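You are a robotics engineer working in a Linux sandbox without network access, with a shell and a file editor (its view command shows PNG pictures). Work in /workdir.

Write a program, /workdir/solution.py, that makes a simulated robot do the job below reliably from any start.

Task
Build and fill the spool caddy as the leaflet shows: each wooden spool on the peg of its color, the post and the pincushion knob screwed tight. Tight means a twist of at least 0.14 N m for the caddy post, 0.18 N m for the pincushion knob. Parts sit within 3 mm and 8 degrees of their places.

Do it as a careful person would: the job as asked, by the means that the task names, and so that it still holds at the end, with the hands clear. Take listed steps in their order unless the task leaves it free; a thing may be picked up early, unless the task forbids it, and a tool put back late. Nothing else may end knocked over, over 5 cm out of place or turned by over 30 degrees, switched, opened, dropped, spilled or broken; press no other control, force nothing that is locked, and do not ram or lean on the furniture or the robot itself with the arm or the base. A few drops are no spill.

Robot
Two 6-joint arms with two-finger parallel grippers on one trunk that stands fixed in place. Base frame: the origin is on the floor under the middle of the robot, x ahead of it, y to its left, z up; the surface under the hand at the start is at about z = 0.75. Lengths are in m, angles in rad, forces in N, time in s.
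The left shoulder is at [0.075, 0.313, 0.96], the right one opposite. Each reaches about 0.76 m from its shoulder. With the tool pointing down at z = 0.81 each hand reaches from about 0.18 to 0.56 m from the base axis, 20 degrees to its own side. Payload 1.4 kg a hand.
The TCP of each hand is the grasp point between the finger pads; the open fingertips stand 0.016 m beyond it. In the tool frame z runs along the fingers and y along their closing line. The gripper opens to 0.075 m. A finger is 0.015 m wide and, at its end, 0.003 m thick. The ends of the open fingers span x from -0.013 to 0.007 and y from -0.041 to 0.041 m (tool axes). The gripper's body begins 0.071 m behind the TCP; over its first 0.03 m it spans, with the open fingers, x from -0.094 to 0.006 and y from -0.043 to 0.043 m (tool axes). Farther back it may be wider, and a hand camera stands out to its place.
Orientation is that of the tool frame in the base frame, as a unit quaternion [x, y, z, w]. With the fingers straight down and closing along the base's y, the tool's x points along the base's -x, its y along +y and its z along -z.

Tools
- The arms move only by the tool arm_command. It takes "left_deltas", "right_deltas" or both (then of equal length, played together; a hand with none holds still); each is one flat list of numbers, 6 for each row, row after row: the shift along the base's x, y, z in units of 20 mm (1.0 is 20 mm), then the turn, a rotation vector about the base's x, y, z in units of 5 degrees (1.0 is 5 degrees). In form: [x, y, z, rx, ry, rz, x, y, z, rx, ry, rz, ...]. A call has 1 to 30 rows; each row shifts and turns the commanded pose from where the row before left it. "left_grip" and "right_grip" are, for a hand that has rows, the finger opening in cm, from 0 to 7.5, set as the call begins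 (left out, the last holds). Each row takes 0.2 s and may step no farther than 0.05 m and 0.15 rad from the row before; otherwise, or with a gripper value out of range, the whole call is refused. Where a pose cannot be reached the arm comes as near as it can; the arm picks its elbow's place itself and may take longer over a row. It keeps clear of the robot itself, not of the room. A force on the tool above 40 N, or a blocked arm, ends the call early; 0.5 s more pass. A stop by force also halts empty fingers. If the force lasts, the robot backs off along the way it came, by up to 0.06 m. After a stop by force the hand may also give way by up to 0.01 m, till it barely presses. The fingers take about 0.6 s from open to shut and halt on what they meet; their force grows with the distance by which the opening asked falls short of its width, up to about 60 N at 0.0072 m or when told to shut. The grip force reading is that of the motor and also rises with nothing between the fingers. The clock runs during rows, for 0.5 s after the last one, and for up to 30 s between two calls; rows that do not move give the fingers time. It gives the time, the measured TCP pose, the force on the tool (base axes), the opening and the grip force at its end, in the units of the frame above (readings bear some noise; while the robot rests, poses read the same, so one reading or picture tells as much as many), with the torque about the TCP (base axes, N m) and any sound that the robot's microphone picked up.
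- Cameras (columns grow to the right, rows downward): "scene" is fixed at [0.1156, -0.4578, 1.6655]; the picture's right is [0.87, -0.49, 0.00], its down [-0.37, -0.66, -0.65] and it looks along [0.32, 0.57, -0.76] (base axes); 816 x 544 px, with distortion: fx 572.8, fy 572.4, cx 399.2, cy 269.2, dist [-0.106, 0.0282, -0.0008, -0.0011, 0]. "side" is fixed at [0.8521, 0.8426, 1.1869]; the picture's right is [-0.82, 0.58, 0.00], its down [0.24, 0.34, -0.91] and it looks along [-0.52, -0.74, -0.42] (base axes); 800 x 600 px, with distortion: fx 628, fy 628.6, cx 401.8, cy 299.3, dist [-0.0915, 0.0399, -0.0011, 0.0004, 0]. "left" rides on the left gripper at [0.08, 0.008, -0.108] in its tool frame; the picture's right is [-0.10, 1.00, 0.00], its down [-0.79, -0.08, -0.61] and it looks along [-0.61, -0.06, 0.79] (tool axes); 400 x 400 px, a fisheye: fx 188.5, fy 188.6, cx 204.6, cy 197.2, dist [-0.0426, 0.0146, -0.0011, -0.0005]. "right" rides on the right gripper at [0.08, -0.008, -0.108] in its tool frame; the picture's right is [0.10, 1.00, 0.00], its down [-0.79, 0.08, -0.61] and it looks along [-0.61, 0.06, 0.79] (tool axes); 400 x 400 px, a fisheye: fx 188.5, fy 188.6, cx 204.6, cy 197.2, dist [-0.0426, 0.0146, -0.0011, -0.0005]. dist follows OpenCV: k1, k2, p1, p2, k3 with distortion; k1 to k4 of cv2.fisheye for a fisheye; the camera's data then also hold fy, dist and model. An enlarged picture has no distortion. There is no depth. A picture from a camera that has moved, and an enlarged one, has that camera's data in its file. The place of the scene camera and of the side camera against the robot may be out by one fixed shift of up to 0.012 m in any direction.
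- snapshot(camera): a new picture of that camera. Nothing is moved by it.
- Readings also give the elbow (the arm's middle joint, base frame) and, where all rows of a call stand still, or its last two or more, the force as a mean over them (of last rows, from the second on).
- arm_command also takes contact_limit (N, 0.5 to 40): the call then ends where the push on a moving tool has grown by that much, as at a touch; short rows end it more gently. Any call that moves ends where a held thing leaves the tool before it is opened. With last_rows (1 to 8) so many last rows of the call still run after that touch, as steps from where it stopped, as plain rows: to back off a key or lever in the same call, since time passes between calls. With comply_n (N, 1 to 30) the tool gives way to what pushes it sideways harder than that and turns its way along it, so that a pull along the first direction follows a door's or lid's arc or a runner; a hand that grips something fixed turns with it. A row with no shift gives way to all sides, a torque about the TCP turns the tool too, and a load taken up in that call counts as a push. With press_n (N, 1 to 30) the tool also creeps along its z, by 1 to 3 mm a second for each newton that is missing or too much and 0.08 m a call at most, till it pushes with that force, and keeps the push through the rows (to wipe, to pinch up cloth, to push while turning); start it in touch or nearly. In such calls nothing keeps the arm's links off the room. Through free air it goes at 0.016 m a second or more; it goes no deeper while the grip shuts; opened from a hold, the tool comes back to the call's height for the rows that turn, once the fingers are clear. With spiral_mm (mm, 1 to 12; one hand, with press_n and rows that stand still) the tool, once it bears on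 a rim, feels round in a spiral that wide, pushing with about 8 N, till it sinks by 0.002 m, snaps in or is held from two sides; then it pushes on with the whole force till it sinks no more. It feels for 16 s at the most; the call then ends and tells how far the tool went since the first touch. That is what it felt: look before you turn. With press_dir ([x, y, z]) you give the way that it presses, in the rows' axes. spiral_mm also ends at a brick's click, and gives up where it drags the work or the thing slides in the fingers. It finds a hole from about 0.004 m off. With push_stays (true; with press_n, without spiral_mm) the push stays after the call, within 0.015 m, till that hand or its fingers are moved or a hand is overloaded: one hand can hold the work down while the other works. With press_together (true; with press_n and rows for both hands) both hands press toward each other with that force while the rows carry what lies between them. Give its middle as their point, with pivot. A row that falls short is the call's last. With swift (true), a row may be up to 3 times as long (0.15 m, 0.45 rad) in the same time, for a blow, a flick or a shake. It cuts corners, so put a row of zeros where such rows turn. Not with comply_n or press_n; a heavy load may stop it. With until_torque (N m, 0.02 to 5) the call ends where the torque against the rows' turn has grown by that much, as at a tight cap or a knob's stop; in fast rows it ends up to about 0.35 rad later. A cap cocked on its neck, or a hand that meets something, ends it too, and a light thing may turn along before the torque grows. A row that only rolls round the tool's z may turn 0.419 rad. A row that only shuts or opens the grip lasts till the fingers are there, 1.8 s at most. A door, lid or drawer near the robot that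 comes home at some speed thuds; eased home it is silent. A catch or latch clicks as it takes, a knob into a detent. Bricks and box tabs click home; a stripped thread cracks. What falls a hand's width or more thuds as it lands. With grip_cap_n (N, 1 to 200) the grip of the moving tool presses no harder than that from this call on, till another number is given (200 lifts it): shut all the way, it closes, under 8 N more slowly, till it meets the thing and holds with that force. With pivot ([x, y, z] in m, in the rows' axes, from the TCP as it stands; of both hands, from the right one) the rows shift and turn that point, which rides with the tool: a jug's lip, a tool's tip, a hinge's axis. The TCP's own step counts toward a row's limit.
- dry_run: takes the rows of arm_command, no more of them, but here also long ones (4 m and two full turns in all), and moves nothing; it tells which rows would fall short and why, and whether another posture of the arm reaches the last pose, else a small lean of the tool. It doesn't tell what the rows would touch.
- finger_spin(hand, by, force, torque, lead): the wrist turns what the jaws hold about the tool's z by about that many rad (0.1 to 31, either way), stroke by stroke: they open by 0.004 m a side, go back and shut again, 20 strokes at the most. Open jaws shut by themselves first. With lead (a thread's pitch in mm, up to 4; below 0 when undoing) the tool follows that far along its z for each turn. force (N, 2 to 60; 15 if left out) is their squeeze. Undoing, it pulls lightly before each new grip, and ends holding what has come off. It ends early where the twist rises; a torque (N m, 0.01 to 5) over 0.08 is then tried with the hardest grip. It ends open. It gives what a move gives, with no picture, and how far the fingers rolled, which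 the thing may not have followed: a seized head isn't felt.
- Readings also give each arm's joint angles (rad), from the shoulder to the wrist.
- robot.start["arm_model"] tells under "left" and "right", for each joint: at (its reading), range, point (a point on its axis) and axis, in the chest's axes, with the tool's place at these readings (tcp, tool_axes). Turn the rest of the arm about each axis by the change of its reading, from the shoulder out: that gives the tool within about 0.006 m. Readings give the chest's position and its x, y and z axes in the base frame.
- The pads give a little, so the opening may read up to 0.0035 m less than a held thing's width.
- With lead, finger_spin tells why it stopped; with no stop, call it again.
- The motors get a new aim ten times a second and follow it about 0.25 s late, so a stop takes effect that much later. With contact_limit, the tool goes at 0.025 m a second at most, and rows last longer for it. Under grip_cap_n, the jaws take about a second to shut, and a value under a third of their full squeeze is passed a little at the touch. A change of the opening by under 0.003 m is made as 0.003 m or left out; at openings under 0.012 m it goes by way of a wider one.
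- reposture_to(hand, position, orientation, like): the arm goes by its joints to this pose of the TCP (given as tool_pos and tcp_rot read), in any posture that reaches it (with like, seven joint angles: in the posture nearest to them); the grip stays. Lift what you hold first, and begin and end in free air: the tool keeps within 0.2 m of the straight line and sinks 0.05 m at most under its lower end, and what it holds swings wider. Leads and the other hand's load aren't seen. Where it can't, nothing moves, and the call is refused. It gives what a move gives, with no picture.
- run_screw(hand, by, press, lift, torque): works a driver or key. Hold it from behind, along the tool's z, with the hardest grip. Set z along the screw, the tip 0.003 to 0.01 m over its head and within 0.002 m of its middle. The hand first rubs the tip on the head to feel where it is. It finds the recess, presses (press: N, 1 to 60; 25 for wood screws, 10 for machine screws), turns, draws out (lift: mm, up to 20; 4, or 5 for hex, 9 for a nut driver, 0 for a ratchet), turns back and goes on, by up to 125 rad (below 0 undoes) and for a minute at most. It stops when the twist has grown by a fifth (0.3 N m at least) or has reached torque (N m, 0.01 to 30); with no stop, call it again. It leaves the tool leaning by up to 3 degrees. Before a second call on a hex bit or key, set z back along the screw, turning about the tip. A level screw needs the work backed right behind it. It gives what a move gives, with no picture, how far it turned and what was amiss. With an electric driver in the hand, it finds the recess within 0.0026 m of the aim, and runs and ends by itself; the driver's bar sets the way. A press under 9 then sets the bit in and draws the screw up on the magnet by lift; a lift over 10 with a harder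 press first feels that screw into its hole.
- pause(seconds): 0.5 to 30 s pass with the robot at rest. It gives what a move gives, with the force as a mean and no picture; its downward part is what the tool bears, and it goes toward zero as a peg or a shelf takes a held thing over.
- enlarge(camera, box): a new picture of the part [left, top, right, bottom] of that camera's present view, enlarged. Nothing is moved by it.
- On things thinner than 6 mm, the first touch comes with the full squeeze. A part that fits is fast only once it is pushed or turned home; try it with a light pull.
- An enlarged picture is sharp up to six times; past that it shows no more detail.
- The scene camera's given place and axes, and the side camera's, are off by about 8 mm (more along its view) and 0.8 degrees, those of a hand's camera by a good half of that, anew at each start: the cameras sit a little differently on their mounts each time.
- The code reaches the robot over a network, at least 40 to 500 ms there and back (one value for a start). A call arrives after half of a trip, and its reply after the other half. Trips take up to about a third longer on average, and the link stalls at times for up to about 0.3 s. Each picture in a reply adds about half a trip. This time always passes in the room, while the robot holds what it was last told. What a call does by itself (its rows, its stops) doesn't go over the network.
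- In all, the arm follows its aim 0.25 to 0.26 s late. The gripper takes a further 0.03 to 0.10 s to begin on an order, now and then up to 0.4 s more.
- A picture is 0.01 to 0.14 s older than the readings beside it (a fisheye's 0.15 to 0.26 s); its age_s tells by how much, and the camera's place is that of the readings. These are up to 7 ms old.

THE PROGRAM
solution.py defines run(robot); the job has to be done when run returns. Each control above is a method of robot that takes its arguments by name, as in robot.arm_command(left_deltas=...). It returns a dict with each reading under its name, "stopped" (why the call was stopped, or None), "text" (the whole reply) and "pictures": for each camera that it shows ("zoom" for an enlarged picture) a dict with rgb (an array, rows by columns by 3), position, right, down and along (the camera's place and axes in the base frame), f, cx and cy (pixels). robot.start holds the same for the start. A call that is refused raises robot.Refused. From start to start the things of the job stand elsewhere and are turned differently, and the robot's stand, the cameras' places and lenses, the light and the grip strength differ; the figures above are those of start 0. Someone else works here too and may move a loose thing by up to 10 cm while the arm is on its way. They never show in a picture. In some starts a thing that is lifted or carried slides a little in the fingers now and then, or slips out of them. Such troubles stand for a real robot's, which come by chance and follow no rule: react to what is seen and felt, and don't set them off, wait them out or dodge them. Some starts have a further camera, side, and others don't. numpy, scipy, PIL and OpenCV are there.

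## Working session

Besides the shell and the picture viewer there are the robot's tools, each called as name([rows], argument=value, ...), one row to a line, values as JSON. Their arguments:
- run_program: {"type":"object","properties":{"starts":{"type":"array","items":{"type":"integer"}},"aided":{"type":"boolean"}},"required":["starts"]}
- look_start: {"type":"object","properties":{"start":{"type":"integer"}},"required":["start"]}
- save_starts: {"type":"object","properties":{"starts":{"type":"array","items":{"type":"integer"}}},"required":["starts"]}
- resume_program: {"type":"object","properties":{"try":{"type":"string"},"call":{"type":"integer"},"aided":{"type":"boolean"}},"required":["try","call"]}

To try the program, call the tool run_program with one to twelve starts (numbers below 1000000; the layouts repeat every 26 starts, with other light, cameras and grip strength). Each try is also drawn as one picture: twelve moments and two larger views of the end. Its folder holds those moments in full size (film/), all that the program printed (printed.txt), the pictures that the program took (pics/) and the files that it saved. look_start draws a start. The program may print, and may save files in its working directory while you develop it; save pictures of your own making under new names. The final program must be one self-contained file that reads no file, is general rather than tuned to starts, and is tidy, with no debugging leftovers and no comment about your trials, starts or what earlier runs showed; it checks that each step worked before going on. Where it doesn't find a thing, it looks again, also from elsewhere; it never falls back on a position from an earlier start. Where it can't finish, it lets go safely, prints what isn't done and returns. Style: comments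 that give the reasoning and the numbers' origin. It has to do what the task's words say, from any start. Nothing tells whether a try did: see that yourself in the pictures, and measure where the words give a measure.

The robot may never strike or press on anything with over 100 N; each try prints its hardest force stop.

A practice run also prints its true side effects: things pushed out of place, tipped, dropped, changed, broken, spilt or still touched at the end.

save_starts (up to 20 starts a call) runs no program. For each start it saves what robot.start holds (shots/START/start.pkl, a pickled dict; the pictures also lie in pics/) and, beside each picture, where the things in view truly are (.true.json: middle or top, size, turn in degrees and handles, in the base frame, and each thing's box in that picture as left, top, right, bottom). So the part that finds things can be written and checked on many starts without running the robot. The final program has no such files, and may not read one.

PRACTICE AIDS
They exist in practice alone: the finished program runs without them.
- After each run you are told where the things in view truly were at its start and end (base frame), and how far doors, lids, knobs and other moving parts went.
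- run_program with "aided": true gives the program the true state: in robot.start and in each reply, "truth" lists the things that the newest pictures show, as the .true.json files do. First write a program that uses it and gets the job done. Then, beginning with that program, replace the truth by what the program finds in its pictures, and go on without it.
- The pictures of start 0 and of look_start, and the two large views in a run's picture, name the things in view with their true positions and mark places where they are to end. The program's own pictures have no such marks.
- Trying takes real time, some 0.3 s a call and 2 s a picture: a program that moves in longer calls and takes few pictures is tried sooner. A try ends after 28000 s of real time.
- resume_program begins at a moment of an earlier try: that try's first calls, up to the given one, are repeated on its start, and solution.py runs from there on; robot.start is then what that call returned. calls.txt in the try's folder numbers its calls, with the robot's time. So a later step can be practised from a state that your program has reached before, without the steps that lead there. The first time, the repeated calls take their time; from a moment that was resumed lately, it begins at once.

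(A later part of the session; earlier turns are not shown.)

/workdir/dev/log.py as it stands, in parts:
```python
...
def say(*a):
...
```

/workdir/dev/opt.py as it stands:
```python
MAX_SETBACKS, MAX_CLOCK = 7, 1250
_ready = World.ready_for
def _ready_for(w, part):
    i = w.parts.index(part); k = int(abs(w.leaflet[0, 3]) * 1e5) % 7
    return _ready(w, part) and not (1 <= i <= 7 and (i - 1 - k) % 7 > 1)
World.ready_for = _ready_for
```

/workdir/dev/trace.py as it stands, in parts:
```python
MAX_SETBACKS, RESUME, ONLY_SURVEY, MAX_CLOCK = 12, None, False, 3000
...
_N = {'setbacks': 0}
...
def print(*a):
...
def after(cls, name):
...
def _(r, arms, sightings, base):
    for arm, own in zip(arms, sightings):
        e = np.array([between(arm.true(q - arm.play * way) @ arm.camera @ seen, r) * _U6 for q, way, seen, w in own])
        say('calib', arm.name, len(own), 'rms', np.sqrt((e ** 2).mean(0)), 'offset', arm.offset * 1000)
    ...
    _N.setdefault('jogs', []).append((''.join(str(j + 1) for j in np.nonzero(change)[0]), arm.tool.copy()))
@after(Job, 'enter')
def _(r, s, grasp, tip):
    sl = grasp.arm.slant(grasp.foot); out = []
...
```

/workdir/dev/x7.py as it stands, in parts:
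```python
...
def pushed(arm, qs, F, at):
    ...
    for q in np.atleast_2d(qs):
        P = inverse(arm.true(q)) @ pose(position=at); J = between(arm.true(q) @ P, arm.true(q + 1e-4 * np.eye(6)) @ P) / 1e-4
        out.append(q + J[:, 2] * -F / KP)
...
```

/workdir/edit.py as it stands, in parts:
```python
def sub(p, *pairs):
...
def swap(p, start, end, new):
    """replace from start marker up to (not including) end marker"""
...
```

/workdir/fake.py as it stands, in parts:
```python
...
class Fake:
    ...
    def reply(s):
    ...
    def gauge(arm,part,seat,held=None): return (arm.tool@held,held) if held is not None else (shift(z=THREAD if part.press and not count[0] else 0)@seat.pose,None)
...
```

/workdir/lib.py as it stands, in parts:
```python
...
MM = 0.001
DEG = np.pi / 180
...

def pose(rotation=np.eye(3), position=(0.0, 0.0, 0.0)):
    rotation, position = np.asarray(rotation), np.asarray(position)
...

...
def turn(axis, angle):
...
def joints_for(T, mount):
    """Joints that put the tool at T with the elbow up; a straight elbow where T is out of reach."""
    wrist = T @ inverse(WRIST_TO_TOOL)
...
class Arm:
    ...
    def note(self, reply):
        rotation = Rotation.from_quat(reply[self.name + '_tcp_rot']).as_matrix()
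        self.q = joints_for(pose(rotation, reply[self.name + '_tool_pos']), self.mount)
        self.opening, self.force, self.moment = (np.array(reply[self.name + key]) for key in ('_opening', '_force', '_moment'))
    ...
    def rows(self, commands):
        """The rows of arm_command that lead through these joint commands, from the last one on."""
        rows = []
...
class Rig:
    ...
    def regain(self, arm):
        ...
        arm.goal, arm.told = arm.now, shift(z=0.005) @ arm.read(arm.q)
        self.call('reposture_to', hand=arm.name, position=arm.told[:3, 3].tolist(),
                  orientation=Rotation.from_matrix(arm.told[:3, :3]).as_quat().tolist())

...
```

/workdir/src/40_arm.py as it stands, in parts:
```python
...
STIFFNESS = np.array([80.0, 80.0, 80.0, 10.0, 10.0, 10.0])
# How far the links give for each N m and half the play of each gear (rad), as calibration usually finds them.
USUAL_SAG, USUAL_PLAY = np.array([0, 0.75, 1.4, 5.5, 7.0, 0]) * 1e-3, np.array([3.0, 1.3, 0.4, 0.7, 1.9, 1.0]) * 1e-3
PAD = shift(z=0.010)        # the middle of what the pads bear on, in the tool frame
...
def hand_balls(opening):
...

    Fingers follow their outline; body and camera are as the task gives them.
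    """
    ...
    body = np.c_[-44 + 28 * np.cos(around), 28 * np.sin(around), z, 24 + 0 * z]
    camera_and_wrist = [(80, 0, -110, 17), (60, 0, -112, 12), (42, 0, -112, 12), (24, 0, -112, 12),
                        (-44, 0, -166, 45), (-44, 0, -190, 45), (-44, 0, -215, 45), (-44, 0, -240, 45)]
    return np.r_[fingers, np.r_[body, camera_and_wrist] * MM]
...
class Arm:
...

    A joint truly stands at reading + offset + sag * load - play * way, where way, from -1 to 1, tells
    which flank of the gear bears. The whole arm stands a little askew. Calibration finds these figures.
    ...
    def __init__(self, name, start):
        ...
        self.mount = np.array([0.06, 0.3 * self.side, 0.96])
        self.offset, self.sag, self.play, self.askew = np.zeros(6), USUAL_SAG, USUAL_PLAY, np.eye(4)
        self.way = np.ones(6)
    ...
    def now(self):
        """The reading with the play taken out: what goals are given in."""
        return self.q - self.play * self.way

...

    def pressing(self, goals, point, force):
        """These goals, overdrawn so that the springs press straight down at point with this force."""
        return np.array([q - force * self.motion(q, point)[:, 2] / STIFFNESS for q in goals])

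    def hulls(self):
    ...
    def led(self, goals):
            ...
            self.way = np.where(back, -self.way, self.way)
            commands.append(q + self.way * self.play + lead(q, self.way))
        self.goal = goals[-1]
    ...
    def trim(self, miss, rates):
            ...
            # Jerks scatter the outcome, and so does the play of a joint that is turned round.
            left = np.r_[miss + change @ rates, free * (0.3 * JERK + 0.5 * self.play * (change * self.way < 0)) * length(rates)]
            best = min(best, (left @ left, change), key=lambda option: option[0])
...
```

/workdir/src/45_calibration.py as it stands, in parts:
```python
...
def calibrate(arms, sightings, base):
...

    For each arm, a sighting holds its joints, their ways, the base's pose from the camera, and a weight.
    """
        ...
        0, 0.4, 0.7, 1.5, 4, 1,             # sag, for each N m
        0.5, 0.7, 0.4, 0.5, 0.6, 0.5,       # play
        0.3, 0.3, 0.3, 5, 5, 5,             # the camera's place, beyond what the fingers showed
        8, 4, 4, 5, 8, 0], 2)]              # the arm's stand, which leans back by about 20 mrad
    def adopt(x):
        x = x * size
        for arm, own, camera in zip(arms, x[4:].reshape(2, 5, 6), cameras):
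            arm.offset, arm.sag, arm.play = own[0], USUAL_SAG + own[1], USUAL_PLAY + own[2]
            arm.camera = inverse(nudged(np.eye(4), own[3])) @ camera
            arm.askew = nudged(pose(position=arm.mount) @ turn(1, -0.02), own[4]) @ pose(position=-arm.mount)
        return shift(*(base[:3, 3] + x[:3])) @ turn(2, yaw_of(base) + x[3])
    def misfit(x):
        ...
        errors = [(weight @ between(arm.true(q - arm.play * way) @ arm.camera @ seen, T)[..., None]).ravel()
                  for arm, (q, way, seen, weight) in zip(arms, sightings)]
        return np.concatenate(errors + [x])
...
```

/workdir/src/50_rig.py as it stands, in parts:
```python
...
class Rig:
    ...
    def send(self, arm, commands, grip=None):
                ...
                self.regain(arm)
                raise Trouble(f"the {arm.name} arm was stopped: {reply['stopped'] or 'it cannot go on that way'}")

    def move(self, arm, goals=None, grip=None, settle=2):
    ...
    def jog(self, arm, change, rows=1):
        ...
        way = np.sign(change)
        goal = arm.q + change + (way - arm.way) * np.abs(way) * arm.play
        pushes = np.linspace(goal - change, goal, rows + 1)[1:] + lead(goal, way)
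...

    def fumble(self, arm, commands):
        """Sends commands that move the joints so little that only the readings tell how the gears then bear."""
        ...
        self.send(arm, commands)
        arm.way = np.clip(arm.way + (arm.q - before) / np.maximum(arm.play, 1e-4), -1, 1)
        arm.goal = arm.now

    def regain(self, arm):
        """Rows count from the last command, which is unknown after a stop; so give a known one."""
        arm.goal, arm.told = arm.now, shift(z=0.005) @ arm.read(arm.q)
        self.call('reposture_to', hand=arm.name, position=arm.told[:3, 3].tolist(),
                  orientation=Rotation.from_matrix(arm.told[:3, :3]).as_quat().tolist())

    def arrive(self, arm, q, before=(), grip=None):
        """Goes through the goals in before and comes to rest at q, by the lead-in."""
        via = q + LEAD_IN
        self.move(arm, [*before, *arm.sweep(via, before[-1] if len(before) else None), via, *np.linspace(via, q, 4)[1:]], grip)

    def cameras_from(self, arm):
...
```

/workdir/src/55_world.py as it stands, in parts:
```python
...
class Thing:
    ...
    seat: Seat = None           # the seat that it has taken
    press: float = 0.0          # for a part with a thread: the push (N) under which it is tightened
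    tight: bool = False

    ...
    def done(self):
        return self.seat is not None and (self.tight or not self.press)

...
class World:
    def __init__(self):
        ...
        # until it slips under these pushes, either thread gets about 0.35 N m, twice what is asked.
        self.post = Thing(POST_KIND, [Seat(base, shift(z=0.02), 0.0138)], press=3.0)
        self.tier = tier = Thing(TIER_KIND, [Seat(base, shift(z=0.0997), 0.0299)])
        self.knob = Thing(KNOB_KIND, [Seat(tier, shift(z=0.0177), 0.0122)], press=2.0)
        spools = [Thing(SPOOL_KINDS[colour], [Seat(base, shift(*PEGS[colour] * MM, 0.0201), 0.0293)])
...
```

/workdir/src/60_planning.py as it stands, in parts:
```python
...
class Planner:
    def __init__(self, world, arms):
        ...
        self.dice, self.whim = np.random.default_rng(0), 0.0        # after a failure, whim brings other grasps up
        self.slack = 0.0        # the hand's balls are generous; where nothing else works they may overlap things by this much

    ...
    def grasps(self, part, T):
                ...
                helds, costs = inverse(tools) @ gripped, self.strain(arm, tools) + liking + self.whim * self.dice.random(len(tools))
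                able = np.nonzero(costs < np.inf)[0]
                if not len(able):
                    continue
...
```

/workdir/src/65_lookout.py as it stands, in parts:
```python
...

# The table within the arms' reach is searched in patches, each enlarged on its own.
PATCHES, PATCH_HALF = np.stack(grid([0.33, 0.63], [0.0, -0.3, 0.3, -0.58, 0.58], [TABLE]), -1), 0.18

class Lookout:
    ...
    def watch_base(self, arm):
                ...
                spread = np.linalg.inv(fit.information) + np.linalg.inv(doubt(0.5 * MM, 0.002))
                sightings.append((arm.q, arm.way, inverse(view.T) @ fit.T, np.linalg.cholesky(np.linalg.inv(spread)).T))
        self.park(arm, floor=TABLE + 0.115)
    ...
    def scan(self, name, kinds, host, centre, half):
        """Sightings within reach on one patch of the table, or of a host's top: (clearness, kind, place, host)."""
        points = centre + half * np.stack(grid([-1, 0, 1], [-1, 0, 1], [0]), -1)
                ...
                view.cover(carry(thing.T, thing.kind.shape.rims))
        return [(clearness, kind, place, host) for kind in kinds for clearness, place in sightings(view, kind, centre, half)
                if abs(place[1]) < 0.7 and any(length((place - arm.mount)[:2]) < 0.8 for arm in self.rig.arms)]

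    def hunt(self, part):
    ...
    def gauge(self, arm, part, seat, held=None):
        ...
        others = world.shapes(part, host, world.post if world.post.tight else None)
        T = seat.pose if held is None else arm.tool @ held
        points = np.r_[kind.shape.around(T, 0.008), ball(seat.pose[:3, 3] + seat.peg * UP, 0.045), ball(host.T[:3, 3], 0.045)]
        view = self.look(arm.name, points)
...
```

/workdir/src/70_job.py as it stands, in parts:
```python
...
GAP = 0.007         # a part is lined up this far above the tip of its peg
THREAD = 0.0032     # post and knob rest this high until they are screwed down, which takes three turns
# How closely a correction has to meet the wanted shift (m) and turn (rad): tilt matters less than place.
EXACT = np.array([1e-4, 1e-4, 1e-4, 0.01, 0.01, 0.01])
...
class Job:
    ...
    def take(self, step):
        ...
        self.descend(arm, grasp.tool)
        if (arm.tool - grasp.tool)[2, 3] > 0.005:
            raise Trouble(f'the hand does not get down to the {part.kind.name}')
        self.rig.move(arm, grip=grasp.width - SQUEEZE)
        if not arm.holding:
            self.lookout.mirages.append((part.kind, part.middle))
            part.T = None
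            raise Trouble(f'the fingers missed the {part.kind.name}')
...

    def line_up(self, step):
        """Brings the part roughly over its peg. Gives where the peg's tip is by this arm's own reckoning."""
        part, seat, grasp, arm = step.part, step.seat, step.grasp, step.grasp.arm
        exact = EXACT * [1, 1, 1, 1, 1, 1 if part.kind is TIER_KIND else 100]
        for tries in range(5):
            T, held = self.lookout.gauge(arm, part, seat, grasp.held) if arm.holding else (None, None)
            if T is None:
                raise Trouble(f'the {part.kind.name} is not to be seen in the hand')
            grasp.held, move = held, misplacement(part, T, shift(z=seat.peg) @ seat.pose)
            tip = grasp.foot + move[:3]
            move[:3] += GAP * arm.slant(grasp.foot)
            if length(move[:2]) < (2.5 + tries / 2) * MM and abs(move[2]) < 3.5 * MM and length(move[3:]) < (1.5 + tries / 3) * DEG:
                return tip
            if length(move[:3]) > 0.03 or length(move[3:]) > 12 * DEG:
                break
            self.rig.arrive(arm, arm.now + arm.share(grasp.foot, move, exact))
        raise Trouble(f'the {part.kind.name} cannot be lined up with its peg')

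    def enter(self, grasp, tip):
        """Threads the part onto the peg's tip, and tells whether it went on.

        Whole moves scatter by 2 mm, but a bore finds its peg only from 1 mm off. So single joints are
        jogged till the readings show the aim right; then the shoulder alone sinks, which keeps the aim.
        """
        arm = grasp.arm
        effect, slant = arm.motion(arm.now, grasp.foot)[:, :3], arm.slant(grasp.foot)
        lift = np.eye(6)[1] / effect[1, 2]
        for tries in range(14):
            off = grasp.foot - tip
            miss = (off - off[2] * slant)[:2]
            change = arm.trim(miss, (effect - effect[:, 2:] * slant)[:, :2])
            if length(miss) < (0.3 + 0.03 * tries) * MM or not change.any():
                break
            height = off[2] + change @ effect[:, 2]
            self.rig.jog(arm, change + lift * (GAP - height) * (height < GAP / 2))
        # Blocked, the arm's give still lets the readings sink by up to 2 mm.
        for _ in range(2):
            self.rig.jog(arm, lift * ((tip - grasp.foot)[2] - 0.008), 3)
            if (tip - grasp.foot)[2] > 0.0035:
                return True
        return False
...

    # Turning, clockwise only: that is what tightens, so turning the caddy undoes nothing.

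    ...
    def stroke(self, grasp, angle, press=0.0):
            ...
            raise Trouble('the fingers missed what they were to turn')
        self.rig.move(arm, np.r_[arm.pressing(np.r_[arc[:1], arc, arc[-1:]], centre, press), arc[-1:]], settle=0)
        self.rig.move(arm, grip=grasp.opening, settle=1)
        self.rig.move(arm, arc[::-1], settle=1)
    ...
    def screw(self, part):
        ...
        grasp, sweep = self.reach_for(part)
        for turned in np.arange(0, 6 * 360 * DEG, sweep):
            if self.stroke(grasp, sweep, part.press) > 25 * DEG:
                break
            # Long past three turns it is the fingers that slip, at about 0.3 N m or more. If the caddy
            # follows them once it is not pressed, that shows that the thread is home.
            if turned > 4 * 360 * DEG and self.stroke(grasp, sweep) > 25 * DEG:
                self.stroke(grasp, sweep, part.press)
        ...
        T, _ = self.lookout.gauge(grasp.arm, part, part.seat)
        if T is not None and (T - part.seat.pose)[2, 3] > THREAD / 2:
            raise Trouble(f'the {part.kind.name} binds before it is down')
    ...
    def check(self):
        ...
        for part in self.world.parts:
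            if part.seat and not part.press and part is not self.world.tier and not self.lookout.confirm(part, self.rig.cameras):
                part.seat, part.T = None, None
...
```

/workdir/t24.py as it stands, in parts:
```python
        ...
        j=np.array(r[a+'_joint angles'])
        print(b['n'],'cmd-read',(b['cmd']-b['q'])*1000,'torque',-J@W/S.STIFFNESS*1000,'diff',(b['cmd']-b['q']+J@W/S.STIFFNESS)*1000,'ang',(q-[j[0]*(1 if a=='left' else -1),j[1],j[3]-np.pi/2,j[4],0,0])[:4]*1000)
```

```bash
cd /workdir && cat cmds.py; cat > t30.py <<'EOF'
# command (as summed from rows) minus reading, in joints, around releases
from replay import *
import numpy as np,sys
from lib import *
np.set_printoptions(precision=1,suppress=True,linewidth=200)
L=load('runs/'+sys.argv[1]); a=sys.argv[2]; lo,hi=int(sys.argv[3]),int(sys.argv[4]); m=np.array([0.06,0.3*(1 if a=='left' else -1),0.96])
told=None
for n,(name,k,r) in enumerate(L[:hi]):
    if 'refused' in r: continue
    if name=='reposture_to' and k['hand']==a: told=pose(Rotation.from_quat(k['orientation']).as_matrix(),k['position'])
    if name=='arm_command' and a+'_deltas' in k:
        for row in np.array(k[a+'_deltas']).reshape(-1,6): told=nudged(told,np.round(row*np.repeat([0.02,5*DEG],3),4))
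        if n>=lo:
            T=pose(Rotation.from_quat(r[a+'_tcp_rot']).as_matrix(),r[a+'_tool_pos']); q=joints_for(T,m); dq=joints_for(told,m)-q-lead(q,0)
            J=between(links(q,m)[-1],links(q+1e-4*np.eye(6),m)[-1])/1e-4
            tau=J@np.r_[r[a+'_force'],r[a+'_moment']]
            print(n,len(k[a+'_deltas'])//6,k.get(a+'_grip',''),'cmd-read',dq*1e3,'from force',-tau/STIFFNESS*1e3,'diff',(dq+tau/STIFFNESS)*1e3,'!!' if 'out of reach' in r['text'] else '')
EOF
grep -n stroke runs/026_start11/say.txt | head -4 | cut -c1-80; OMP_NUM_THREADS=1 python3 t30.py 026_start11 left 150 215
```

```text
# table of every moving call: dead-reckoned command, reading, wrench.  cmds.py run starts...
import sys,pickle
from lib import *
from replay import load
def table(run,n):
    L=load(f'runs/{run}_start{n}'); st=L[0][2]; out=[]
    rd=lambda r,a: pose(Rotation.from_quat(r[a+'_tcp_rot']).as_matrix(),r[a+'_tool_pos'])
    told={a:rd(st,a) for a in('left','right')}; mount={a:np.array([0.06,0.3 if a=='left' else -0.3,0.96]) for a in told}
    for i,(name,k,r) in enumerate(L):
        if 'refused' in r or name not in('arm_command','reposture_to'): continue
        for a in told:
            if name=='reposture_to' and k['hand']==a:
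                told[a]=pose(Rotation.from_quat(k['orientation']).as_matrix(),k['position']); path=[told[a]]
            elif a+'_deltas' in k:
                path=[told[a]]
                for row in np.reshape(k[a+'_deltas'],(-1,6)): path.append(nudged(path[-1],row*np.repeat([0.02,5*DEG],3)))
                told[a]=path[-1]
            else: continue
            T=rd(r,a); q=joints_for(T,mount[a]); J=between(links(q,mount[a])[-1],links(q+1e-5*np.eye(6),mount[a])[-1])/1e-5
            out.append(dict(n=i,name=name,arm=a,path=joints_for(np.array(path),mount[a]),q=q,told=told[a],T=T,tau=J@np.r_[r[a+'_force'],r[a+'_moment']],J=J,F=np.r_[r[a+'_force'],r[a+'_moment']],stopped=r['stopped'],text=r['text'] if r['stopped'] or 'reach' in r['text'] else '',clock=r['clock'],grip=k.get(a+'_grip'),opening=r[a+'_opening']))
    return out
if __name__=='__main__':
    for n in sys.argv[2:]: pickle.dump(table(sys.argv[1],n),open(f'runs/{sys.argv[1]}_start{n}/cmds.pkl','wb'))
19:[170 207]   stroke 110 3.00 caddy -0.6 off [-1.6   1.29] [-84.0, 140.0, -90.0
20:[175 221]   stroke 110 3.00 caddy 0.3 off [-1.84  1.46] [-84.0, 31.0, -90.0, 
21:[180 234]   stroke 110 3.00 caddy 0.1 off [-4.1   2.94] [-84.0, -79.0, -90.0,
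22:[186 249]   stroke 110 3.00 caddy 1.7 off [-2.04 -1.06] [-86.0, 172.0, -90.0,
151 4  cmd-read [-2.5 -0.6  4.8 -3.2  2.3  1.5] from force [  4.7  -8.1  -1.  -17.1  28.    5.5] diff [ -7.2   7.5   5.8  13.9 -25.7  -4. ] 
152 4  cmd-read [-1.5  0.5 -0.2 -2.1  1.8  0.9] from force [ 1.7 -4.1 -1.6 -6.4  5.4  4.3] diff [-3.2  4.6  1.4  4.3 -3.6 -3.4] 
153 6  cmd-read [-1.9  4.3 -0.5 17.   2.1 -2.3] from force [ 3.2  8.6  6.4 22.1  6.1  1.3] diff [-5.1 -4.3 -6.9 -5.2 -4.  -3.5] 
154 6  cmd-read [-0.   3.7  1.7  3.6  0.1  0. ] from force [ -0.    4.1  -0.9   9.6 -23.6  -1.8] diff [-0.  -0.4  2.7 -6.  23.7  1.9] 
155 4  cmd-read [  4.7  29.  -17.3 -18.8  -4.3  10.3] from force [  -0.2   31.7   -6.3   29.6 -110.4  -28.7] diff [  4.8  -2.7 -11.  -48.4 106.1  39. ] 
156 3 3.6799999999999997 cmd-read [  4.1  28.5 -16.2 -16.5  -2.1   9.2] from force [ -4.6  19.5  -2.4  34.2 -75.3 -23.1] diff [  8.7   9.  -13.8 -50.7  73.2  32.3] 
157 6  cmd-read [  4.  -16.4  18.2   3.7  -3.4  11.7] from force [ 13.  -25.6   0.8 -32.4  92.7  36.6] diff [ -9.    9.2  17.4  36.1 -96.1 -24.9] 
162 20 4.8 cmd-read [ -7.6  21.4  14.1 -10.9  17.5 -10.3] from force [ 1.3 20.8 20.3 74.6 -6.6 -4.8] diff [ -8.9   0.7  -6.2 -85.5  24.   -5.6] 
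164 10  cmd-read [ -6.1  25.1  22.5 -20.1  14.6  -5.9] from force [-10.5  20.1  10.9   0.4 -36.9 -19.8] diff [  4.3   5.1  11.6 -20.4  51.5  13.9] 
165 2 1.8800000000000003 cmd-read [ -5.1  24.   23.3 -21.2   9.5  -5.2] from force [ -2.3  26.7  18.4  39.5 -12.7   1.4] diff [ -2.8  -2.7   4.9 -60.6  22.2  -6.6] 
166 22  cmd-read [  5.7 -21.7 -21.6  -5.1 -19.4  25. ] from force [  20.5  -47.9  -49.3 -222.7    7.9   46.4] diff [-14.8  26.2  27.7 217.7 -27.2 -21.4] 
167 2 4.8 cmd-read [  6.4 -21.1  -4.7 -11.5 -15.3   8.9] from force [  2.9 -22.2 -18.9 -71.8 -23.2  17.1] diff [ 3.6  1.  14.2 60.3  7.8 -8.2] 
168 20  cmd-read [ -9.2  33.4 -27.1  33.6  20.8 -27.5] from force [ -24.3  -18.3  -45.3 -273.3  -55.7  -53.3] diff [ 15.1  51.7  18.2 306.8  76.5  25.8] 
170 2 1.8800000000000003 cmd-read [ -7.   28.  -18.   17.5  13.8  -7.8] from force [ -21.4   -8.5  -32.8 -215.6  -53.8  -43.1] diff [ 14.4  36.4  14.8 233.   67.6  35.3] 
171 22  cmd-read [  6.3 -20.7 -24.1  -3.2 -19.5  25.6] from force [  8.4 -28.8 -16.2 -21.2  -9.   14.4] diff [ -2.1   8.   -7.9  18.  -10.5  11.2] 
172 2 4.8 cmd-read [  6.2 -19.7 -20.    0.2 -14.4  11.2] from force [  2.  -16.3  -9.4 -16.2 -19.4  11.6] diff [  4.3  -3.4 -10.6  16.3   5.   -0.4] 
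173 20  cmd-read [ -6.2  27.4 -19.   24.2  16.7 -25.1] from force [ -26.8  -19.9  -46.6 -278.4  -61.2  -55.1] diff [ 20.7  47.3  27.6 302.6  77.9  30. ] 
175 2 1.8800000000000003 cmd-read [ -6.2  25.6 -15.5  14.3  13.5  -8.1] from force [ -17.    -7.3  -25.4 -160.4  -36.9  -30.2] diff [ 10.8  33.    9.8 174.7  50.4  22.2] 
176 22  cmd-read [  7.6 -19.3 -27.   -4.6 -24.9  23.6] from force [  21.8  -49.1  -49.3 -212.8   16.2   45.4] diff [-14.3  29.8  22.4 208.1 -41.1 -21.8] 
177 2 4.8 cmd-read [  6.7 -18.   -1.3 -10.2 -18.7   8.1] from force [ 11.2 -20.8 -17.5 -63.8  -0.   15.3] diff [ -4.5   2.8  16.2  53.5 -18.7  -7.2] 
178 20  cmd-read [ -7.6  27.8 -16.8  23.9  19.5 -22.5] from force [ -26.3  -18.9  -43.4 -256.5  -59.   -50. ] diff [ 18.7  46.7  26.6 280.4  78.5  27.6] 
180 3  cmd-read [ -6.3 -25.1  19.1 -20.3  13.6  -8.3] from force [  9.9   7.5  35.4 231.9  44.4  28.2] diff [ -16.2  -32.6  -16.3 -252.3  -30.8  -36.5] 
181 2 1.8800000000000003 cmd-read [ -4.9 -24.2  16.  -13.4  13.2  -6.5] from force [  7.9  11.1  36.5 228.4  32.2  29.8] diff [ -12.9  -35.3  -20.5 -241.7  -19.1  -36.2] 
182 23  cmd-read [  7.2 -20.8 -22.2  -8.1 -21.5  26.7] from force [   7.9  -35.7  -33.  -137.7  -13.5   38.4] diff [ -0.7  14.9  10.8 129.6  -8.  -11.7] 
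183 2 4.8 cmd-read [  6.5 -20.9 -17.8 -10.1 -13.8  10.1] from force [ 12.3 -26.3 -19.7 -60.   -1.5  19.5] diff [ -5.8   5.4   1.9  49.9 -12.3  -9.4] 
184 20  cmd-read [ -6.9  34.1 -26.6  31.6  21.  -22.8] from force [ -23.6  -16.4  -43.7 -267.4  -52.7  -54.7] diff [ 16.7  50.5  17.  299.   73.7  32. ] 
186 2 1.8800000000000003 cmd-read [ -5.5  31.  -21.6  23.1  16.3  -7.3] from force [ -18.2  -14.3  -43.6 -264.6  -42.8  -43.8] diff [ 12.7  45.3  22.  287.7  59.1  36.5] 
187 22  cmd-read [  8.3 -25.7 -13.8  -9.  -14.1  35.8] from force [  10.2  -31.4  -29.4 -125.4   -0.2   39.1] diff [ -1.9   5.6  15.6 116.4 -13.9  -3.2] 
188 2 4.8 cmd-read [  8.  -25.6   0.4  -9.3 -13.4  11.7] from force [   5.7  -32.6  -28.2 -103.7  -19.3   18. ] diff [ 2.3  7.  28.6 94.3  5.9 -6.3] 
189 20  cmd-read [ -7.1  25.5 -12.   20.5  21.8 -25.7] from force [ -28.   -23.2  -47.7 -274.   -60.8  -53.2] diff [ 20.9  48.6  35.7 294.5  82.6  27.6] 
191 2 1.8800000000000003 cmd-read [ -6.1  24.9 -13.1  16.2  16.7 -10.5] from force [ -16.9   -2.7  -18.8 -130.7  -40.6  -30.8] diff [ 10.8  27.6   5.7 146.9  57.3  20.2] 
192 22  cmd-read [ 12.3 -24.1 -20.3  -7.  -15.8  26.7] from force [  14.6  -34.1  -27.9 -100.6   -4.6   32.6] diff [ -2.4  10.    7.6  93.6 -11.1  -6. ] 
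193 2 4.8 cmd-read [  7.1 -20.6 -20.8  -3.3 -15.5   5.7] from force [ 14.6 -26.4 -21.3 -72.6   5.   20.6] diff [ -7.5   5.8   0.5  69.3 -20.6 -15. ] 
194 20  cmd-read [ -8.7  25.4 -12.2  19.   20.6 -18.2] from force [ -24.7  -18.1  -45.2 -272.1  -59.   -50.3] diff [ 16.   43.6  33.1 291.1  79.5  32.1] 
196 2 1.8800000000000003 cmd-read [ -7.3  24.8 -11.2  11.5  14.8  -4.9] from force [ -24.9  -11.5  -33.7 -202.7  -48.3  -30.9] diff [ 17.6  36.3  22.5 214.2  63.2  26. ] 
197 22  cmd-read [ 10.3 -21.8 -22.2 -10.6 -16.4  25.1] from force [  11.9  -37.5  -35.3 -146.2    2.4   38. ] diff [ -1.6  15.7  13.2 135.6 -18.8 -12.9] 
198 2 4.8 cmd-read [  6.7 -21.9   1.5 -10.4 -14.3   6.9] from force [  2.5 -28.7 -22.1 -67.6 -26.4  12.5] diff [ 4.2  6.8 23.6 57.2 12.  -5.6] 
199 20  cmd-read [ -6.9  27.1 -15.7  20.9  16.6 -23.7] from force [ -23.6   -9.6  -40.  -263.9  -63.6  -54.3] diff [ 16.7  36.7  24.2 284.9  80.2  30.6] 
201 3  cmd-read [ -6.6 -22.4  17.9 -16.7  11.  -12.5] from force [ 12.8   6.4  34.7 226.6  54.1  29.6] diff [ -19.4  -28.9  -16.8 -243.3  -43.1  -42.1] 
202 2 1.8800000000000003 cmd-read [ -6.6 -22.8  18.2 -16.   12.1 -10.3] from force [  9.   14.9  39.7 229.8  29.9  25.4] diff [ -15.6  -37.7  -21.5 -245.9  -17.8  -35.6] 
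203 23  cmd-read [  7.7 -16.9 -24.9  -3.7 -21.7  27.4] from force [  7.4 -19.1  -8.7   2.7  -8.    8.7] diff [  0.3   2.3 -16.3  -6.4 -13.8  18.6] 
204 2 4.8 cmd-read [  4.3 -18.5 -20.4  -6.1 -15.3  14.7] from force [  0.8 -18.7 -10.6 -16.9 -23.4  11.7] diff [ 3.5  0.2 -9.8 10.8  8.1  3. ] 
205 20  cmd-read [ -5.7  22.7 -10.3  16.8  14.4 -19.8] from force [ -29.   -21.2  -47.7 -278.3  -65.7  -57.1] diff [ 23.3  43.9  37.4 295.1  80.1  37.3] 
207 2 1.8800000000000003 cmd-read [-4.9 22.1 -9.   9.2  8.9 -7.1] from force [ -21.6  -13.6  -45.  -276.9  -55.5  -54.7] diff [ 16.7  35.6  36.  286.1  64.4  47.6] 
208 22  cmd-read [  8.1 -19.  -29.4   3.1 -21.8  27.9] from force [   5.2  -31.   -29.  -118.   -16.5   29.8] diff [  2.9  12.   -0.5 121.1  -5.4  -2. ] 
209 2 4.8 cmd-read [  8.3 -19.8 -15.8  -0.7 -17.5  15.2] from force [  9.  -22.5 -18.7 -67.1  -1.3  18.7] diff [ -0.7   2.7   2.8  66.4 -16.1  -3.5] 
210 20  cmd-read [ -6.2  24.5 -13.7  18.4  17.2 -19.7] from force [ -20.7  -15.2  -42.9 -264.   -51.7  -54.3] diff [ 14.5  39.7  29.2 282.4  69.   34.6] 
212 2 1.8800000000000003 cmd-read [-4.9 21.8 -7.5  7.  10.4 -8.5] from force [ -16.1   -6.7  -25.1 -164.   -40.6  -35.3] diff [ 11.3  28.5  17.6 171.   51.   26.7] 
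213 22  cmd-read [ -1.9 -22.5 -20.5  -4.4 -24.6  27.2] from force [  10.4  -39.   -38.5 -164.   -14.6   40.5] diff [-12.3  16.5  18.  159.6 -10.  -13.3] 
214 2 4.8 cmd-read [ -1.7 -21.1 -12.6  -5.9 -17.1  11.7] from force [ -0.9 -24.8 -20.8 -72.7 -30.3  18.4] diff [-0.8  3.7  8.3 66.8 13.2 -6.8] 
```

```bash
cd /workdir && cp -r src bak/src_c9a && cat edit.py && cat > /tmp/e1.py <<'EOF'
from edit import *
sub('40_arm.py',
 ("""# How far the links give for each N m and half the play of each gear (rad), as calibration usually finds them.
USUAL_SAG, USUAL_PLAY =""","""# How far the links usually give for each N m, and half the play of each gear (rad).
USUAL_SAG, PLAY ="""),
 ("""    camera_and_wrist = [(80, 0, -110, 17), (60, 0, -112, 12), (42, 0, -112, 12), (24, 0, -112, 12),
""","""    camera_and_wrist = [(87, 7, -118, 16), (87, -7, -118, 16), (62, 0, -126, 10), (36, 0, -134, 10),
"""),
 ("Fingers follow their outline; body and camera are as the task gives them.","Fingers follow their outline; the body is as the task gives it; the camera is a 24 mm cube on a stalk."),
 ("reading + offset + sag * load - play * way","reading + offset + sag * load - PLAY * way"),
 ("self.offset, self.sag, self.play, self.askew = np.zeros(6), USUAL_SAG, USUAL_PLAY, np.eye(4)","self.offset, self.sag, self.askew = np.zeros(6), USUAL_SAG, np.eye(4)"),
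 ("self.q - self.play * self.way","self.q - PLAY * self.way"),
 ("self.way * self.play + lead","self.way * PLAY + lead"),
 ("0.5 * self.play * (change","0.5 * PLAY * (change"),
 ('''    def pressing(self, goals, point, force):
        """These goals, overdrawn so that the springs press straight down at point with this force."""
        return np.array([q - force * self.motion(q, point)[:, 2] / STIFFNESS for q in goals])
''','''    def pushing(self, q, point, force):
        """The joints q, overdrawn so that the springs push with this force at a riding point."""
        return q + self.motion(q, point)[:, :3] @ force / STIFFNESS
'''))
sub('45_calibration.py',
 ("        0.5, 0.7, 0.4, 0.5, 0.6, 0.5,       # play\n",""),
 ("reshape(2, 5, 6)","reshape(2, 4, 6)"),
 ("arm.offset, arm.sag, arm.play = own[0], USUAL_SAG + own[1], USUAL_PLAY + own[2]","arm.offset, arm.sag = own[0], USUAL_SAG + own[1]"),
 ("nudged(np.eye(4), own[3])","nudged(np.eye(4), own[2])"),("turn(1, -0.02), own[4])","turn(1, -0.02), own[3])"),
 ("arm.true(q - arm.play * way) @","arm.true(q) @"),("(q, way, seen, weight)","(q, seen, weight)"),
 ("its joints, their ways, the base's","its joints, the base's"))
sub('65_lookout.py',("sightings.append((arm.q, arm.way, inverse","sightings.append((arm.now, inverse"),
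 ("""        return [(clearness, kind, place, host) for kind in kinds for clearness, place in sightings(view, kind, centre, half)
                if abs(place[1]) < 0.7 and any(length((place - arm.mount)[:2]) < 0.8 for arm in self.rig.arms)]
""","""        return [(clearness, kind, place, host) for kind in kinds for clearness, place in sightings(view, kind, centre, half)
                if length(place - self.world.base.middle) < SCATTER]
"""),
 ("Sightings within reach on one patch","Sightings on one patch"),
 ("# The table within the arms' reach is searched in patches, each enlarged on its own.\n",
  "# The parts are laid out within 0.46 m of the base and may be moved by 0.1 m; what looks like one farther\n# off is other people's. The table within the arms' reach is searched in patches, each enlarged on its own.\nSCATTER = 0.58\n"),
 ("        T = seat.pose if held is None else arm.tool @ held\n        points","        T = part.T if held is None else arm.tool @ held\n        points"),
 ("        T = seat.pose if held is None else arm.tool @ held\n        correction","        T = part.T if held is None else arm.tool @ held\n        correction"))
sub('50_rig.py',
 ("""                raise Trouble(f"the {arm.name} arm was stopped: {reply['stopped'] or 'it cannot go on that way'}")
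""","""                if reply['stopped'] or np.abs(rows).max() > 0.05:       # an arm that was only to stay put is still in its place
                    raise Trouble(f"the {arm.name} arm was stopped: {reply['stopped'] or 'it cannot go on that way'}")
"""),
 ("np.abs(way) * arm.play","np.abs(way) * PLAY"),("np.maximum(arm.play, 1e-4)","PLAY"),
 ('''    def fumble(self''','''    def wiggle(self, arm, point, force):
        """Presses straight down at a riding point, while a side push of a third of that goes once round.

        A bore that friction holds on its peg's chamfer, or jams lower down, slides home under this.
        """
        around = heading_of(arm.mount - point) + np.arange(8) // 2 * np.pi / 2
        pushes = force * np.r_[[-UP], 0.37 * np.c_[np.cos(around), np.sin(around), 0 * around] - UP, [-UP, -UP]]
        sinking = lead(arm.q, np.array([0, 1, 1, 0.5, 0, 0]))
        self.fumble(arm, [arm.pushing(arm.q, point, push) + sinking for push in pushes])
        self.jog(arm, np.zeros(6))

    def fumble(self'''))
swap('50_rig.py','    def regain(self','    def arrive(self','''    def regain(self, arm):
        """Rows count from the last command, which is in doubt after a stop; so give a known one, within the joints' ranges."""
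        arm.goal, arm.told = arm.now, arm.read(arm.q)
        for lift in 0.005, 0.03:
            with suppress(Trouble):
                T = shift(z=lift) @ arm.read(np.clip(arm.q, JOINT_LOW, JOINT_HIGH))
                self.call('reposture_to', hand=arm.name, position=T[:3, 3].tolist(), orientation=Rotation.from_matrix(T[:3, :3]).as_quat().tolist())
                arm.goal, arm.told = arm.now, T
                return

''')
sub('55_world.py',
 ("    press: float = 0.0          # for a part with a thread: the push (N) under which it is tightened\n",
  "    thread: float = 0.0         # how high a threaded part rests until it is screwed down\n    press: float = 0.0          # the push (N) under which it is tightened\n"),
 ("(self.tight or not self.press)","(self.tight or not self.thread)"),
 ("0.0138)], press=3.0)","0.0138)], thread=0.003, press=3.0)"),("0.0122)], press=2.0)","0.0122)], thread=0.006, press=2.0)"))
sub('60_planning.py',
 ("        self.slack = 0.0 ","        self.barred = []        # tool poses at which a grasp has failed\n        self.slack = 0.0 "),
 ("                able = np.nonzero(costs < np.inf)[0]\n","""                for failed in self.barred:
                    costs += 2.0 * ((length((tools - failed)[:, :3, 3]) < 0.02) & (length((tools - failed)[:, :3, 2]) < 25 * DEG))
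                able = np.nonzero(costs < np.inf)[0]
"""))
sub('70_job.py',
 ("THREAD = 0.0032     # post and knob rest this high until they are screwed down, which takes three turns\n",
  "ENTERED = 0.004     # a part whose foot reads this far below the tip is on; on the chamfer it reads 3 mm at most\nPITCH = 0.001       # of both threads\n"),
 ("""        if (arm.tool - grasp.tool)[2, 3] > 0.005:
            raise""","""        if (arm.tool - grasp.tool)[2, 3] > 0.005:
            self.planner.barred.append(grasp.tool)
            raise"""),
 ("""            self.lookout.mirages.append((part.kind, part.middle))
""","""            self.planner.barred.append(grasp.tool)
            self.lookout.mirages.append((part.kind, part.middle))
"""),
 ("""        self.rig.move(arm, np.r_[arm.pressing(np.r_[arc[:1], arc, arc[-1:]], centre, press), arc[-1:]], settle=0)
""","""        self.rig.move(arm, [*(arm.pushing(q, centre, -press * UP) for q in (arc[0], *arc, arc[-1])), arc[-1]], settle=0)
"""),
 ("""        for turned in np.arange(0, 6 * 360 * DEG, sweep):
""","""        needed = 2 * np.pi * part.thread / PITCH
        for turned in np.arange(0, 2 * needed, sweep):
"""),
 ("# Long past three turns it is","# Long past the thread's length it is"),
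 ("if turned > 4 * 360 * DEG and","if turned > 1.35 * needed and"),
 ("[2, 3] > THREAD / 2:","[2, 3] > 1.5 * MM:"),
 ("part.seat and not part.press and","part.seat and not part.thread and"))
swap('70_job.py','    def line_up(self','    # Turning, clockwise only','''    def line_up(self, step):
        """Brings the part roughly over its peg. Gives its pose on the peg's tip, by this arm's own reckoning."""
        part, seat, grasp, arm = step.part, step.seat, step.grasp, step.grasp.arm
        exact = EXACT * [1, 1, 1, 1, 1, 1 if part.kind is TIER_KIND else 100]
        for tries in range(6):
            T, held = self.lookout.gauge(arm, part, seat, grasp.held) if arm.holding else (None, None)
            if T is None:
                raise Trouble(f'the {part.kind.name} is not to be seen in the hand')
            grasp.held, move = held, misplacement(part, T, shift(z=seat.peg) @ seat.pose)
            top = nudged(arm.tool @ held, move)
            move[:3] += GAP * arm.slant(grasp.foot)
            if length(move[:2]) < (2.5 + tries / 2) * MM and abs(move[2]) < 3.5 * MM and length(move[3:]) < (1.5 + tries / 3) * DEG:
                return top
            if length(move[:3]) > 0.03 or length(move[3:]) > 15 * DEG:
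                break
            self.rig.arrive(arm, arm.now + arm.share(grasp.foot, move, exact))
        raise Trouble(f'the {part.kind.name} cannot be lined up with its peg')

    def enter(self, grasp, tip):
        """Threads the part onto the peg's tip, and tells whether it went on.

        Whole moves scatter by 2 mm, but a bore finds its peg only from 1.5 mm off. So single joints are
        jogged till the readings show the aim right; then the shoulder alone sinks, which keeps the aim.
        """
        arm, upright = grasp.arm, grasp.arm.tool
        effect, slant = arm.motion(arm.now, grasp.foot), arm.slant(grasp.foot)
        lift = np.eye(6)[1] / effect[1, 2]
        tilting = 0.012     # a degree of tilt is as bad as 0.2 mm of miss
        rates = np.c_[(effect[:, :3] - effect[:, 2:3] * slant)[:, :2], tilting * effect[:, 3:5]]
        for tries in range(6):
            off = grasp.foot - tip
            miss = (off - off[2] * slant)[:2]
            change = arm.trim(np.r_[miss, tilting * between(upright, arm.tool)[3:5]], rates) * (length(miss) > (0.4 + 0.1 * tries) * MM)
            excess = off[2] + change @ effect[:, 2] - 4 * MM        # the aim is taken from 2 to 6 mm over the tip
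            change -= lift * excess * (abs(excess) > 2 * MM)
            if not change.any():
                break
            self.rig.jog(arm, change)
        self.rig.jog(arm, lift * ((tip - grasp.foot)[2] - 0.005), 2)
        for force in 3.5, 5.0:
            if (tip - grasp.foot)[2] < ENTERED:
                self.rig.wiggle(arm, grasp.foot, force)
        return (tip - grasp.foot)[2] > ENTERED

    def put_on(self, step):
        part, seat, grasp, arm = step.part, step.seat, step.grasp, step.grasp.arm
        # The foot swings toward the shoulder as it sinks, so it is aimed a little beyond the peg. That is
        # also the way in which the cameras are least sure, so later tries aim farther and nearer.
        for beyond in np.array([0.6, 0.6, 1.8, -0.6, 0.6]) * MM:
            top = self.line_up(step)
            if self.enter(grasp, top[:3, 3] + beyond * unit((top[:3, 3] - arm.mount) * [1, 1, 0])):
                break
            self.rig.arrive(arm, arm.solve(pose(position=GAP * arm.slant(grasp.foot)) @ top @ inverse(grasp.held)), arm.line(shift(z=GAP) @ arm.tool))
        else:
            raise Trouble(f'the {part.kind.name} does not go onto its peg')
        # Whatever happens now, the part stays: pulled off, it may jam and take the caddy along.
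        self.carried, part.seat, part.T = None, seat, shift(z=part.thread) @ seat.pose
        end = shift(z=part.thread - seat.peg) @ top
        for force in 0.0, 3.5:
            if (grasp.foot - end[:3, 3])[2] > 3 * MM * (force > 0):
                if force:
                    self.rig.wiggle(arm, grasp.foot, force)
                self.rig.move(arm, arm.line(shift(z=-MM) @ end @ inverse(grasp.held), 0.03))
        self.let_go(grasp)
        self.inspect(arm, part)

    def inspect(self, arm, part):
        """Makes sure that a part which was let go sits on its seat."""
        seat = part.seat
        T, _ = self.lookout.gauge(arm, part, seat)
        if T is None:
            self.lookout.park(arm)
            sits = self.lookout.confirm(part, self.rig.cameras)
        else:
            # A part that is this near is round its peg; only the wide thimble has room to be off its place there.
            off = misplacement(part, T, shift(z=part.thread) @ seat.pose)
            sits = length(off[:3]) < (2.5 if part.kind is THIMBLE_KIND else 5) * MM and length(off[3:]) < 6 * DEG
        if not sits:
            part.seat, part.T = None, T
            raise Trouble(f'the {part.kind.name} does not sit right')
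        part.T = seat.pose if T is None else seat.pose @ turn(2, -off[5])

''')
EOF
PYTHONPATH=. python3 /tmp/e1.py && grep -n "play" src/*.py dev/trace.py | cut -c1-140; cat fake.py | head -70
```

```text
def sub(p, *pairs):
    p='/workdir/src/'+p if '/' not in p else p
    s=open(p).read()
    for a,b in pairs:
        assert s.count(a)==1,(p,a,s.count(a))
        s=s.replace(a,b)
    open(p,'w').write(s)
def swap(p, start, end, new):
    """replace from start marker up to (not including) end marker"""
    p='/workdir/src/'+p if '/' not in p else p
    s=open(p).read(); assert s.count(start)==1,(start,s.count(start)); a=s.index(start); b=s.index(end,a+1) if end else len(s)
    open(p,'w').write(s[:a]+new+s[b:])
src/40_arm.py:14:# Friction and play make a joint stop short, by an amount that repeats only if it always arrives
src/40_arm.py:25:# How far the links usually give for each N m, and half the play of each gear (rad).
src/40_arm.py:137:        """The reading with the play taken out: what goals are given in."""
src/40_arm.py:203:        """Joint commands for these goals: each joint is led by its friction and play."""
src/40_arm.py:233:            # Jerks scatter the outcome, and so does the play of a joint that is turned round.
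dev/trace.py:39:        e = np.array([between(arm.true(q - arm.play * way) @ arm.camera @ seen, r) * _U6 for q, way, seen, w in own])
# runs the Job logic against a kinematic stand-in (no pictures), to catch coding errors and planning dead ends
import sys,time,pickle,numpy as np
import lib
from lib import *
import t13
class Fake:
    class Refused(Exception): pass
    def __init__(s,n):
        s.start=pickle.load(open(f'shots/{n}/start.pkl','rb')); s.A={a:Arm(a,s.start) for a in ('left','right')}; s.clock=0; s.calls=0
        s.cmd={a:A.read(A.q) for a,A in s.A.items()}; s.q={a:A.q for a,A in s.A.items()}; s.open={a:0.075 for a in s.A}; s.rng=np.random.default_rng(n)
    def reply(s):
        r={'stopped':None,'text':''}; s.calls+=1; s.clock+=0.8
        for a,A in s.A.items():
            T=A.read(s.q[a]); r.update({a+'_tool_pos':T[:3,3],a+'_tcp_rot':Rotation.from_matrix(T[:3,:3]).as_quat(),a+'_opening':s.open[a],a+'_force':np.zeros(3),a+'_moment':np.zeros(3)})
        return r
    def follow(s,a):
        c=joints_for(s.cmd[a],s.A[a].mount); c=c-lead(c,0); lag=lead(c,1)-lead(c,0)+s.rng.normal(0,0.001,6); s.q[a]=np.clip(s.q[a],c-lag,c+lag)
    def reposture_to(s,hand,position,orientation,like=None):
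        s.cmd[hand]=pose(Rotation.from_quat(orientation).as_matrix(),position); s.follow(hand); return s.reply()
    def arm_command(s,**k):
        for a in s.A:
            if a+'_deltas' in k:
                rows=np.reshape(k[a+'_deltas'],(-1,6))*np.repeat([0.02,5*DEG],3); assert 1<=len(rows)<=30 and length(rows[:,:3]).max()<=0.05 and length(rows[:,3:]).max()<=0.15
                if a+'_grip' in k:
                    g=k[a+'_grip']/100; p=s.job.rig.arms[a=='right'].tool[:3,3]
                    near=any(length(t.middle-p)<0.04 for t in s.job.world.things())
                    s.open[a]=g+0.009 if near and g<s.open[a]-0.01 and len(rows)<4 else g
                for r in rows: s.cmd[a]=nudged(s.cmd[a],r); s.follow(a); s.clock+=0.2
        return s.reply()
def play(n):
    R=Fake(n); job=R.job=Job(R); w,_=t13.make(n); W=job.world; W.boards,W.leaflet,W.base.T=w.boards,w.leaflet,w.base.T
    for p,o in zip(W.parts,w.parts): p.T=o.T
    L=job.lookout; count=[0]
    def survey():
        for arm in job.rig.arms: job.rig.regain(arm)
        L.park(*job.rig.arms)
    L.survey=survey; L.review=lambda *a:None; L.confirm=lambda *a:True; L.in_hand=lambda arm,part,held:held
    def hunt(p): raise Trouble('unknown')
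    L.hunt=hunt
    def gauge(arm,part,seat,held=None): return (arm.tool@held,held) if held is not None else (shift(z=THREAD if part.press and not count[0] else 0)@seat.pose,None)
    L.gauge=gauge
    def locate(names,turned=0.0):
        if turned and turned!=np.pi/2:
            count[0]+=1
            if count[0]>3: W.follow(W.base,W.base.T@turn(2,-turned+3*DEG))
    L.locate_caddy=locate
    old=job.put_on
    def put_on(step):
        if step.part.press: count[0]=0
        old(step); count[0]+=not step.part.press
    job.put_on=put_on; t=time.time(); job.run(); print(n,'clock %.0f calls %d cpu %.0f'%(R.clock,R.calls,time.time()-t),flush=True)
for n in map(int,sys.argv[1:]): play(n)
```

```bash
cd /workdir && cat > /tmp/e2.py <<'EOF'
from edit import *
swap('70_job.py','        end = shift(z=part.thread - seat.peg) @ top','        self.let_go(grasp)\n        self.inspect','''        down = shift(z=part.thread - seat.peg - MM) @ top @ inverse(grasp.held)
        self.rig.move(arm, arm.line(down, 0.03))
        if (arm.tool - down)[2, 3] > 4 * MM:
            self.rig.wiggle(arm, grasp.foot, 3.5)
''')
sub('/workdir/dev/trace.py',("arm.true(q - arm.play * way) @ arm.camera @ seen, r) * _U6 for q, way, seen, w in own","arm.true(q) @ arm.camera @ seen, r) * _U6 for q, seen, w in own"),
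 ("@after(Job, 'enter')\n","""@after(Rig, 'wiggle')
def _(r, s, arm, point, force):
    _N['jogs'][-1] = ('W', arm.tool.copy())
@after(Job, 'let_go')
def _(r, s, grasp):
    if _N.pop('jogs', None): say('  wiggled down')
@after(Job, 'enter')
"""))
sub('/workdir/fake.py',("shift(z=THREAD if part.press and not count[0] else 0)","shift(z=part.thread if not count[0] else 0)"))
open('/workdir/dev/opt.py','w').write('''MAX_SETBACKS, MAX_CLOCK = 9, 2800
_init = Rig.__init__
def _rig_init(s, robot):
    _init(s, robot)
    if int(round(robot.start['left_tool_pos'][0] * 1e4)) % 2 and 'side' in s.fixed:
        del s.fixed['side']; s.cameras.remove('side'); say('NO SIDE CAMERA')
Rig.__init__ = _rig_init
''')
EOF
PYTHONPATH=. python3 /tmp/e2.py && python3 build.py dev/log.py dev/trace.py dev/opt.py && (OMP_NUM_THREADS=1 python3 fake.py 0 1 2 3 & OMP_NUM_THREADS=1 python3 fake.py 4 12 8 14; wait); python3 -c "
import pickle
print([(n,int(round(pickle.load(open(f'/workdir/shots/{n}/start.pkl','rb'))['left_tool_pos'][0]*1e4))%2) for n in range(16)])"
```

```text
2201 lines
Setback: no hand can get at the pincushion knob.
Setback: no hand can get at the pincushion knob.
The caddy is built and filled.
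4 clock 602 calls 221 cpu 20
The caddy is built and filled.
0 clock 644 calls 233 cpu 20
The caddy is built and filled.
1 clock 609 calls 224 cpu 20
Setback: the bobbin sits badly in the hand.
The caddy is built and filled.
12 clock 625 calls 240 cpu 45
The caddy is built and filled.
2 clock 664 calls 240 cpu 33
The caddy is built and filled.
8 clock 613 calls 228 cpu 19
The caddy is built and filled.
3 clock 637 calls 228 cpu 26
The caddy is built and filled.
14 clock 679 calls 245 cpu 38
[(0, 0), (1, 1), (2, 1), (3, 1), (4, 1), (5, 1), (6, 0), (7, 1), (8, 1), (9, 1), (10, 0), (11, 0), (12, 1), (13, 0), (14, 0), (15, 1)]
```

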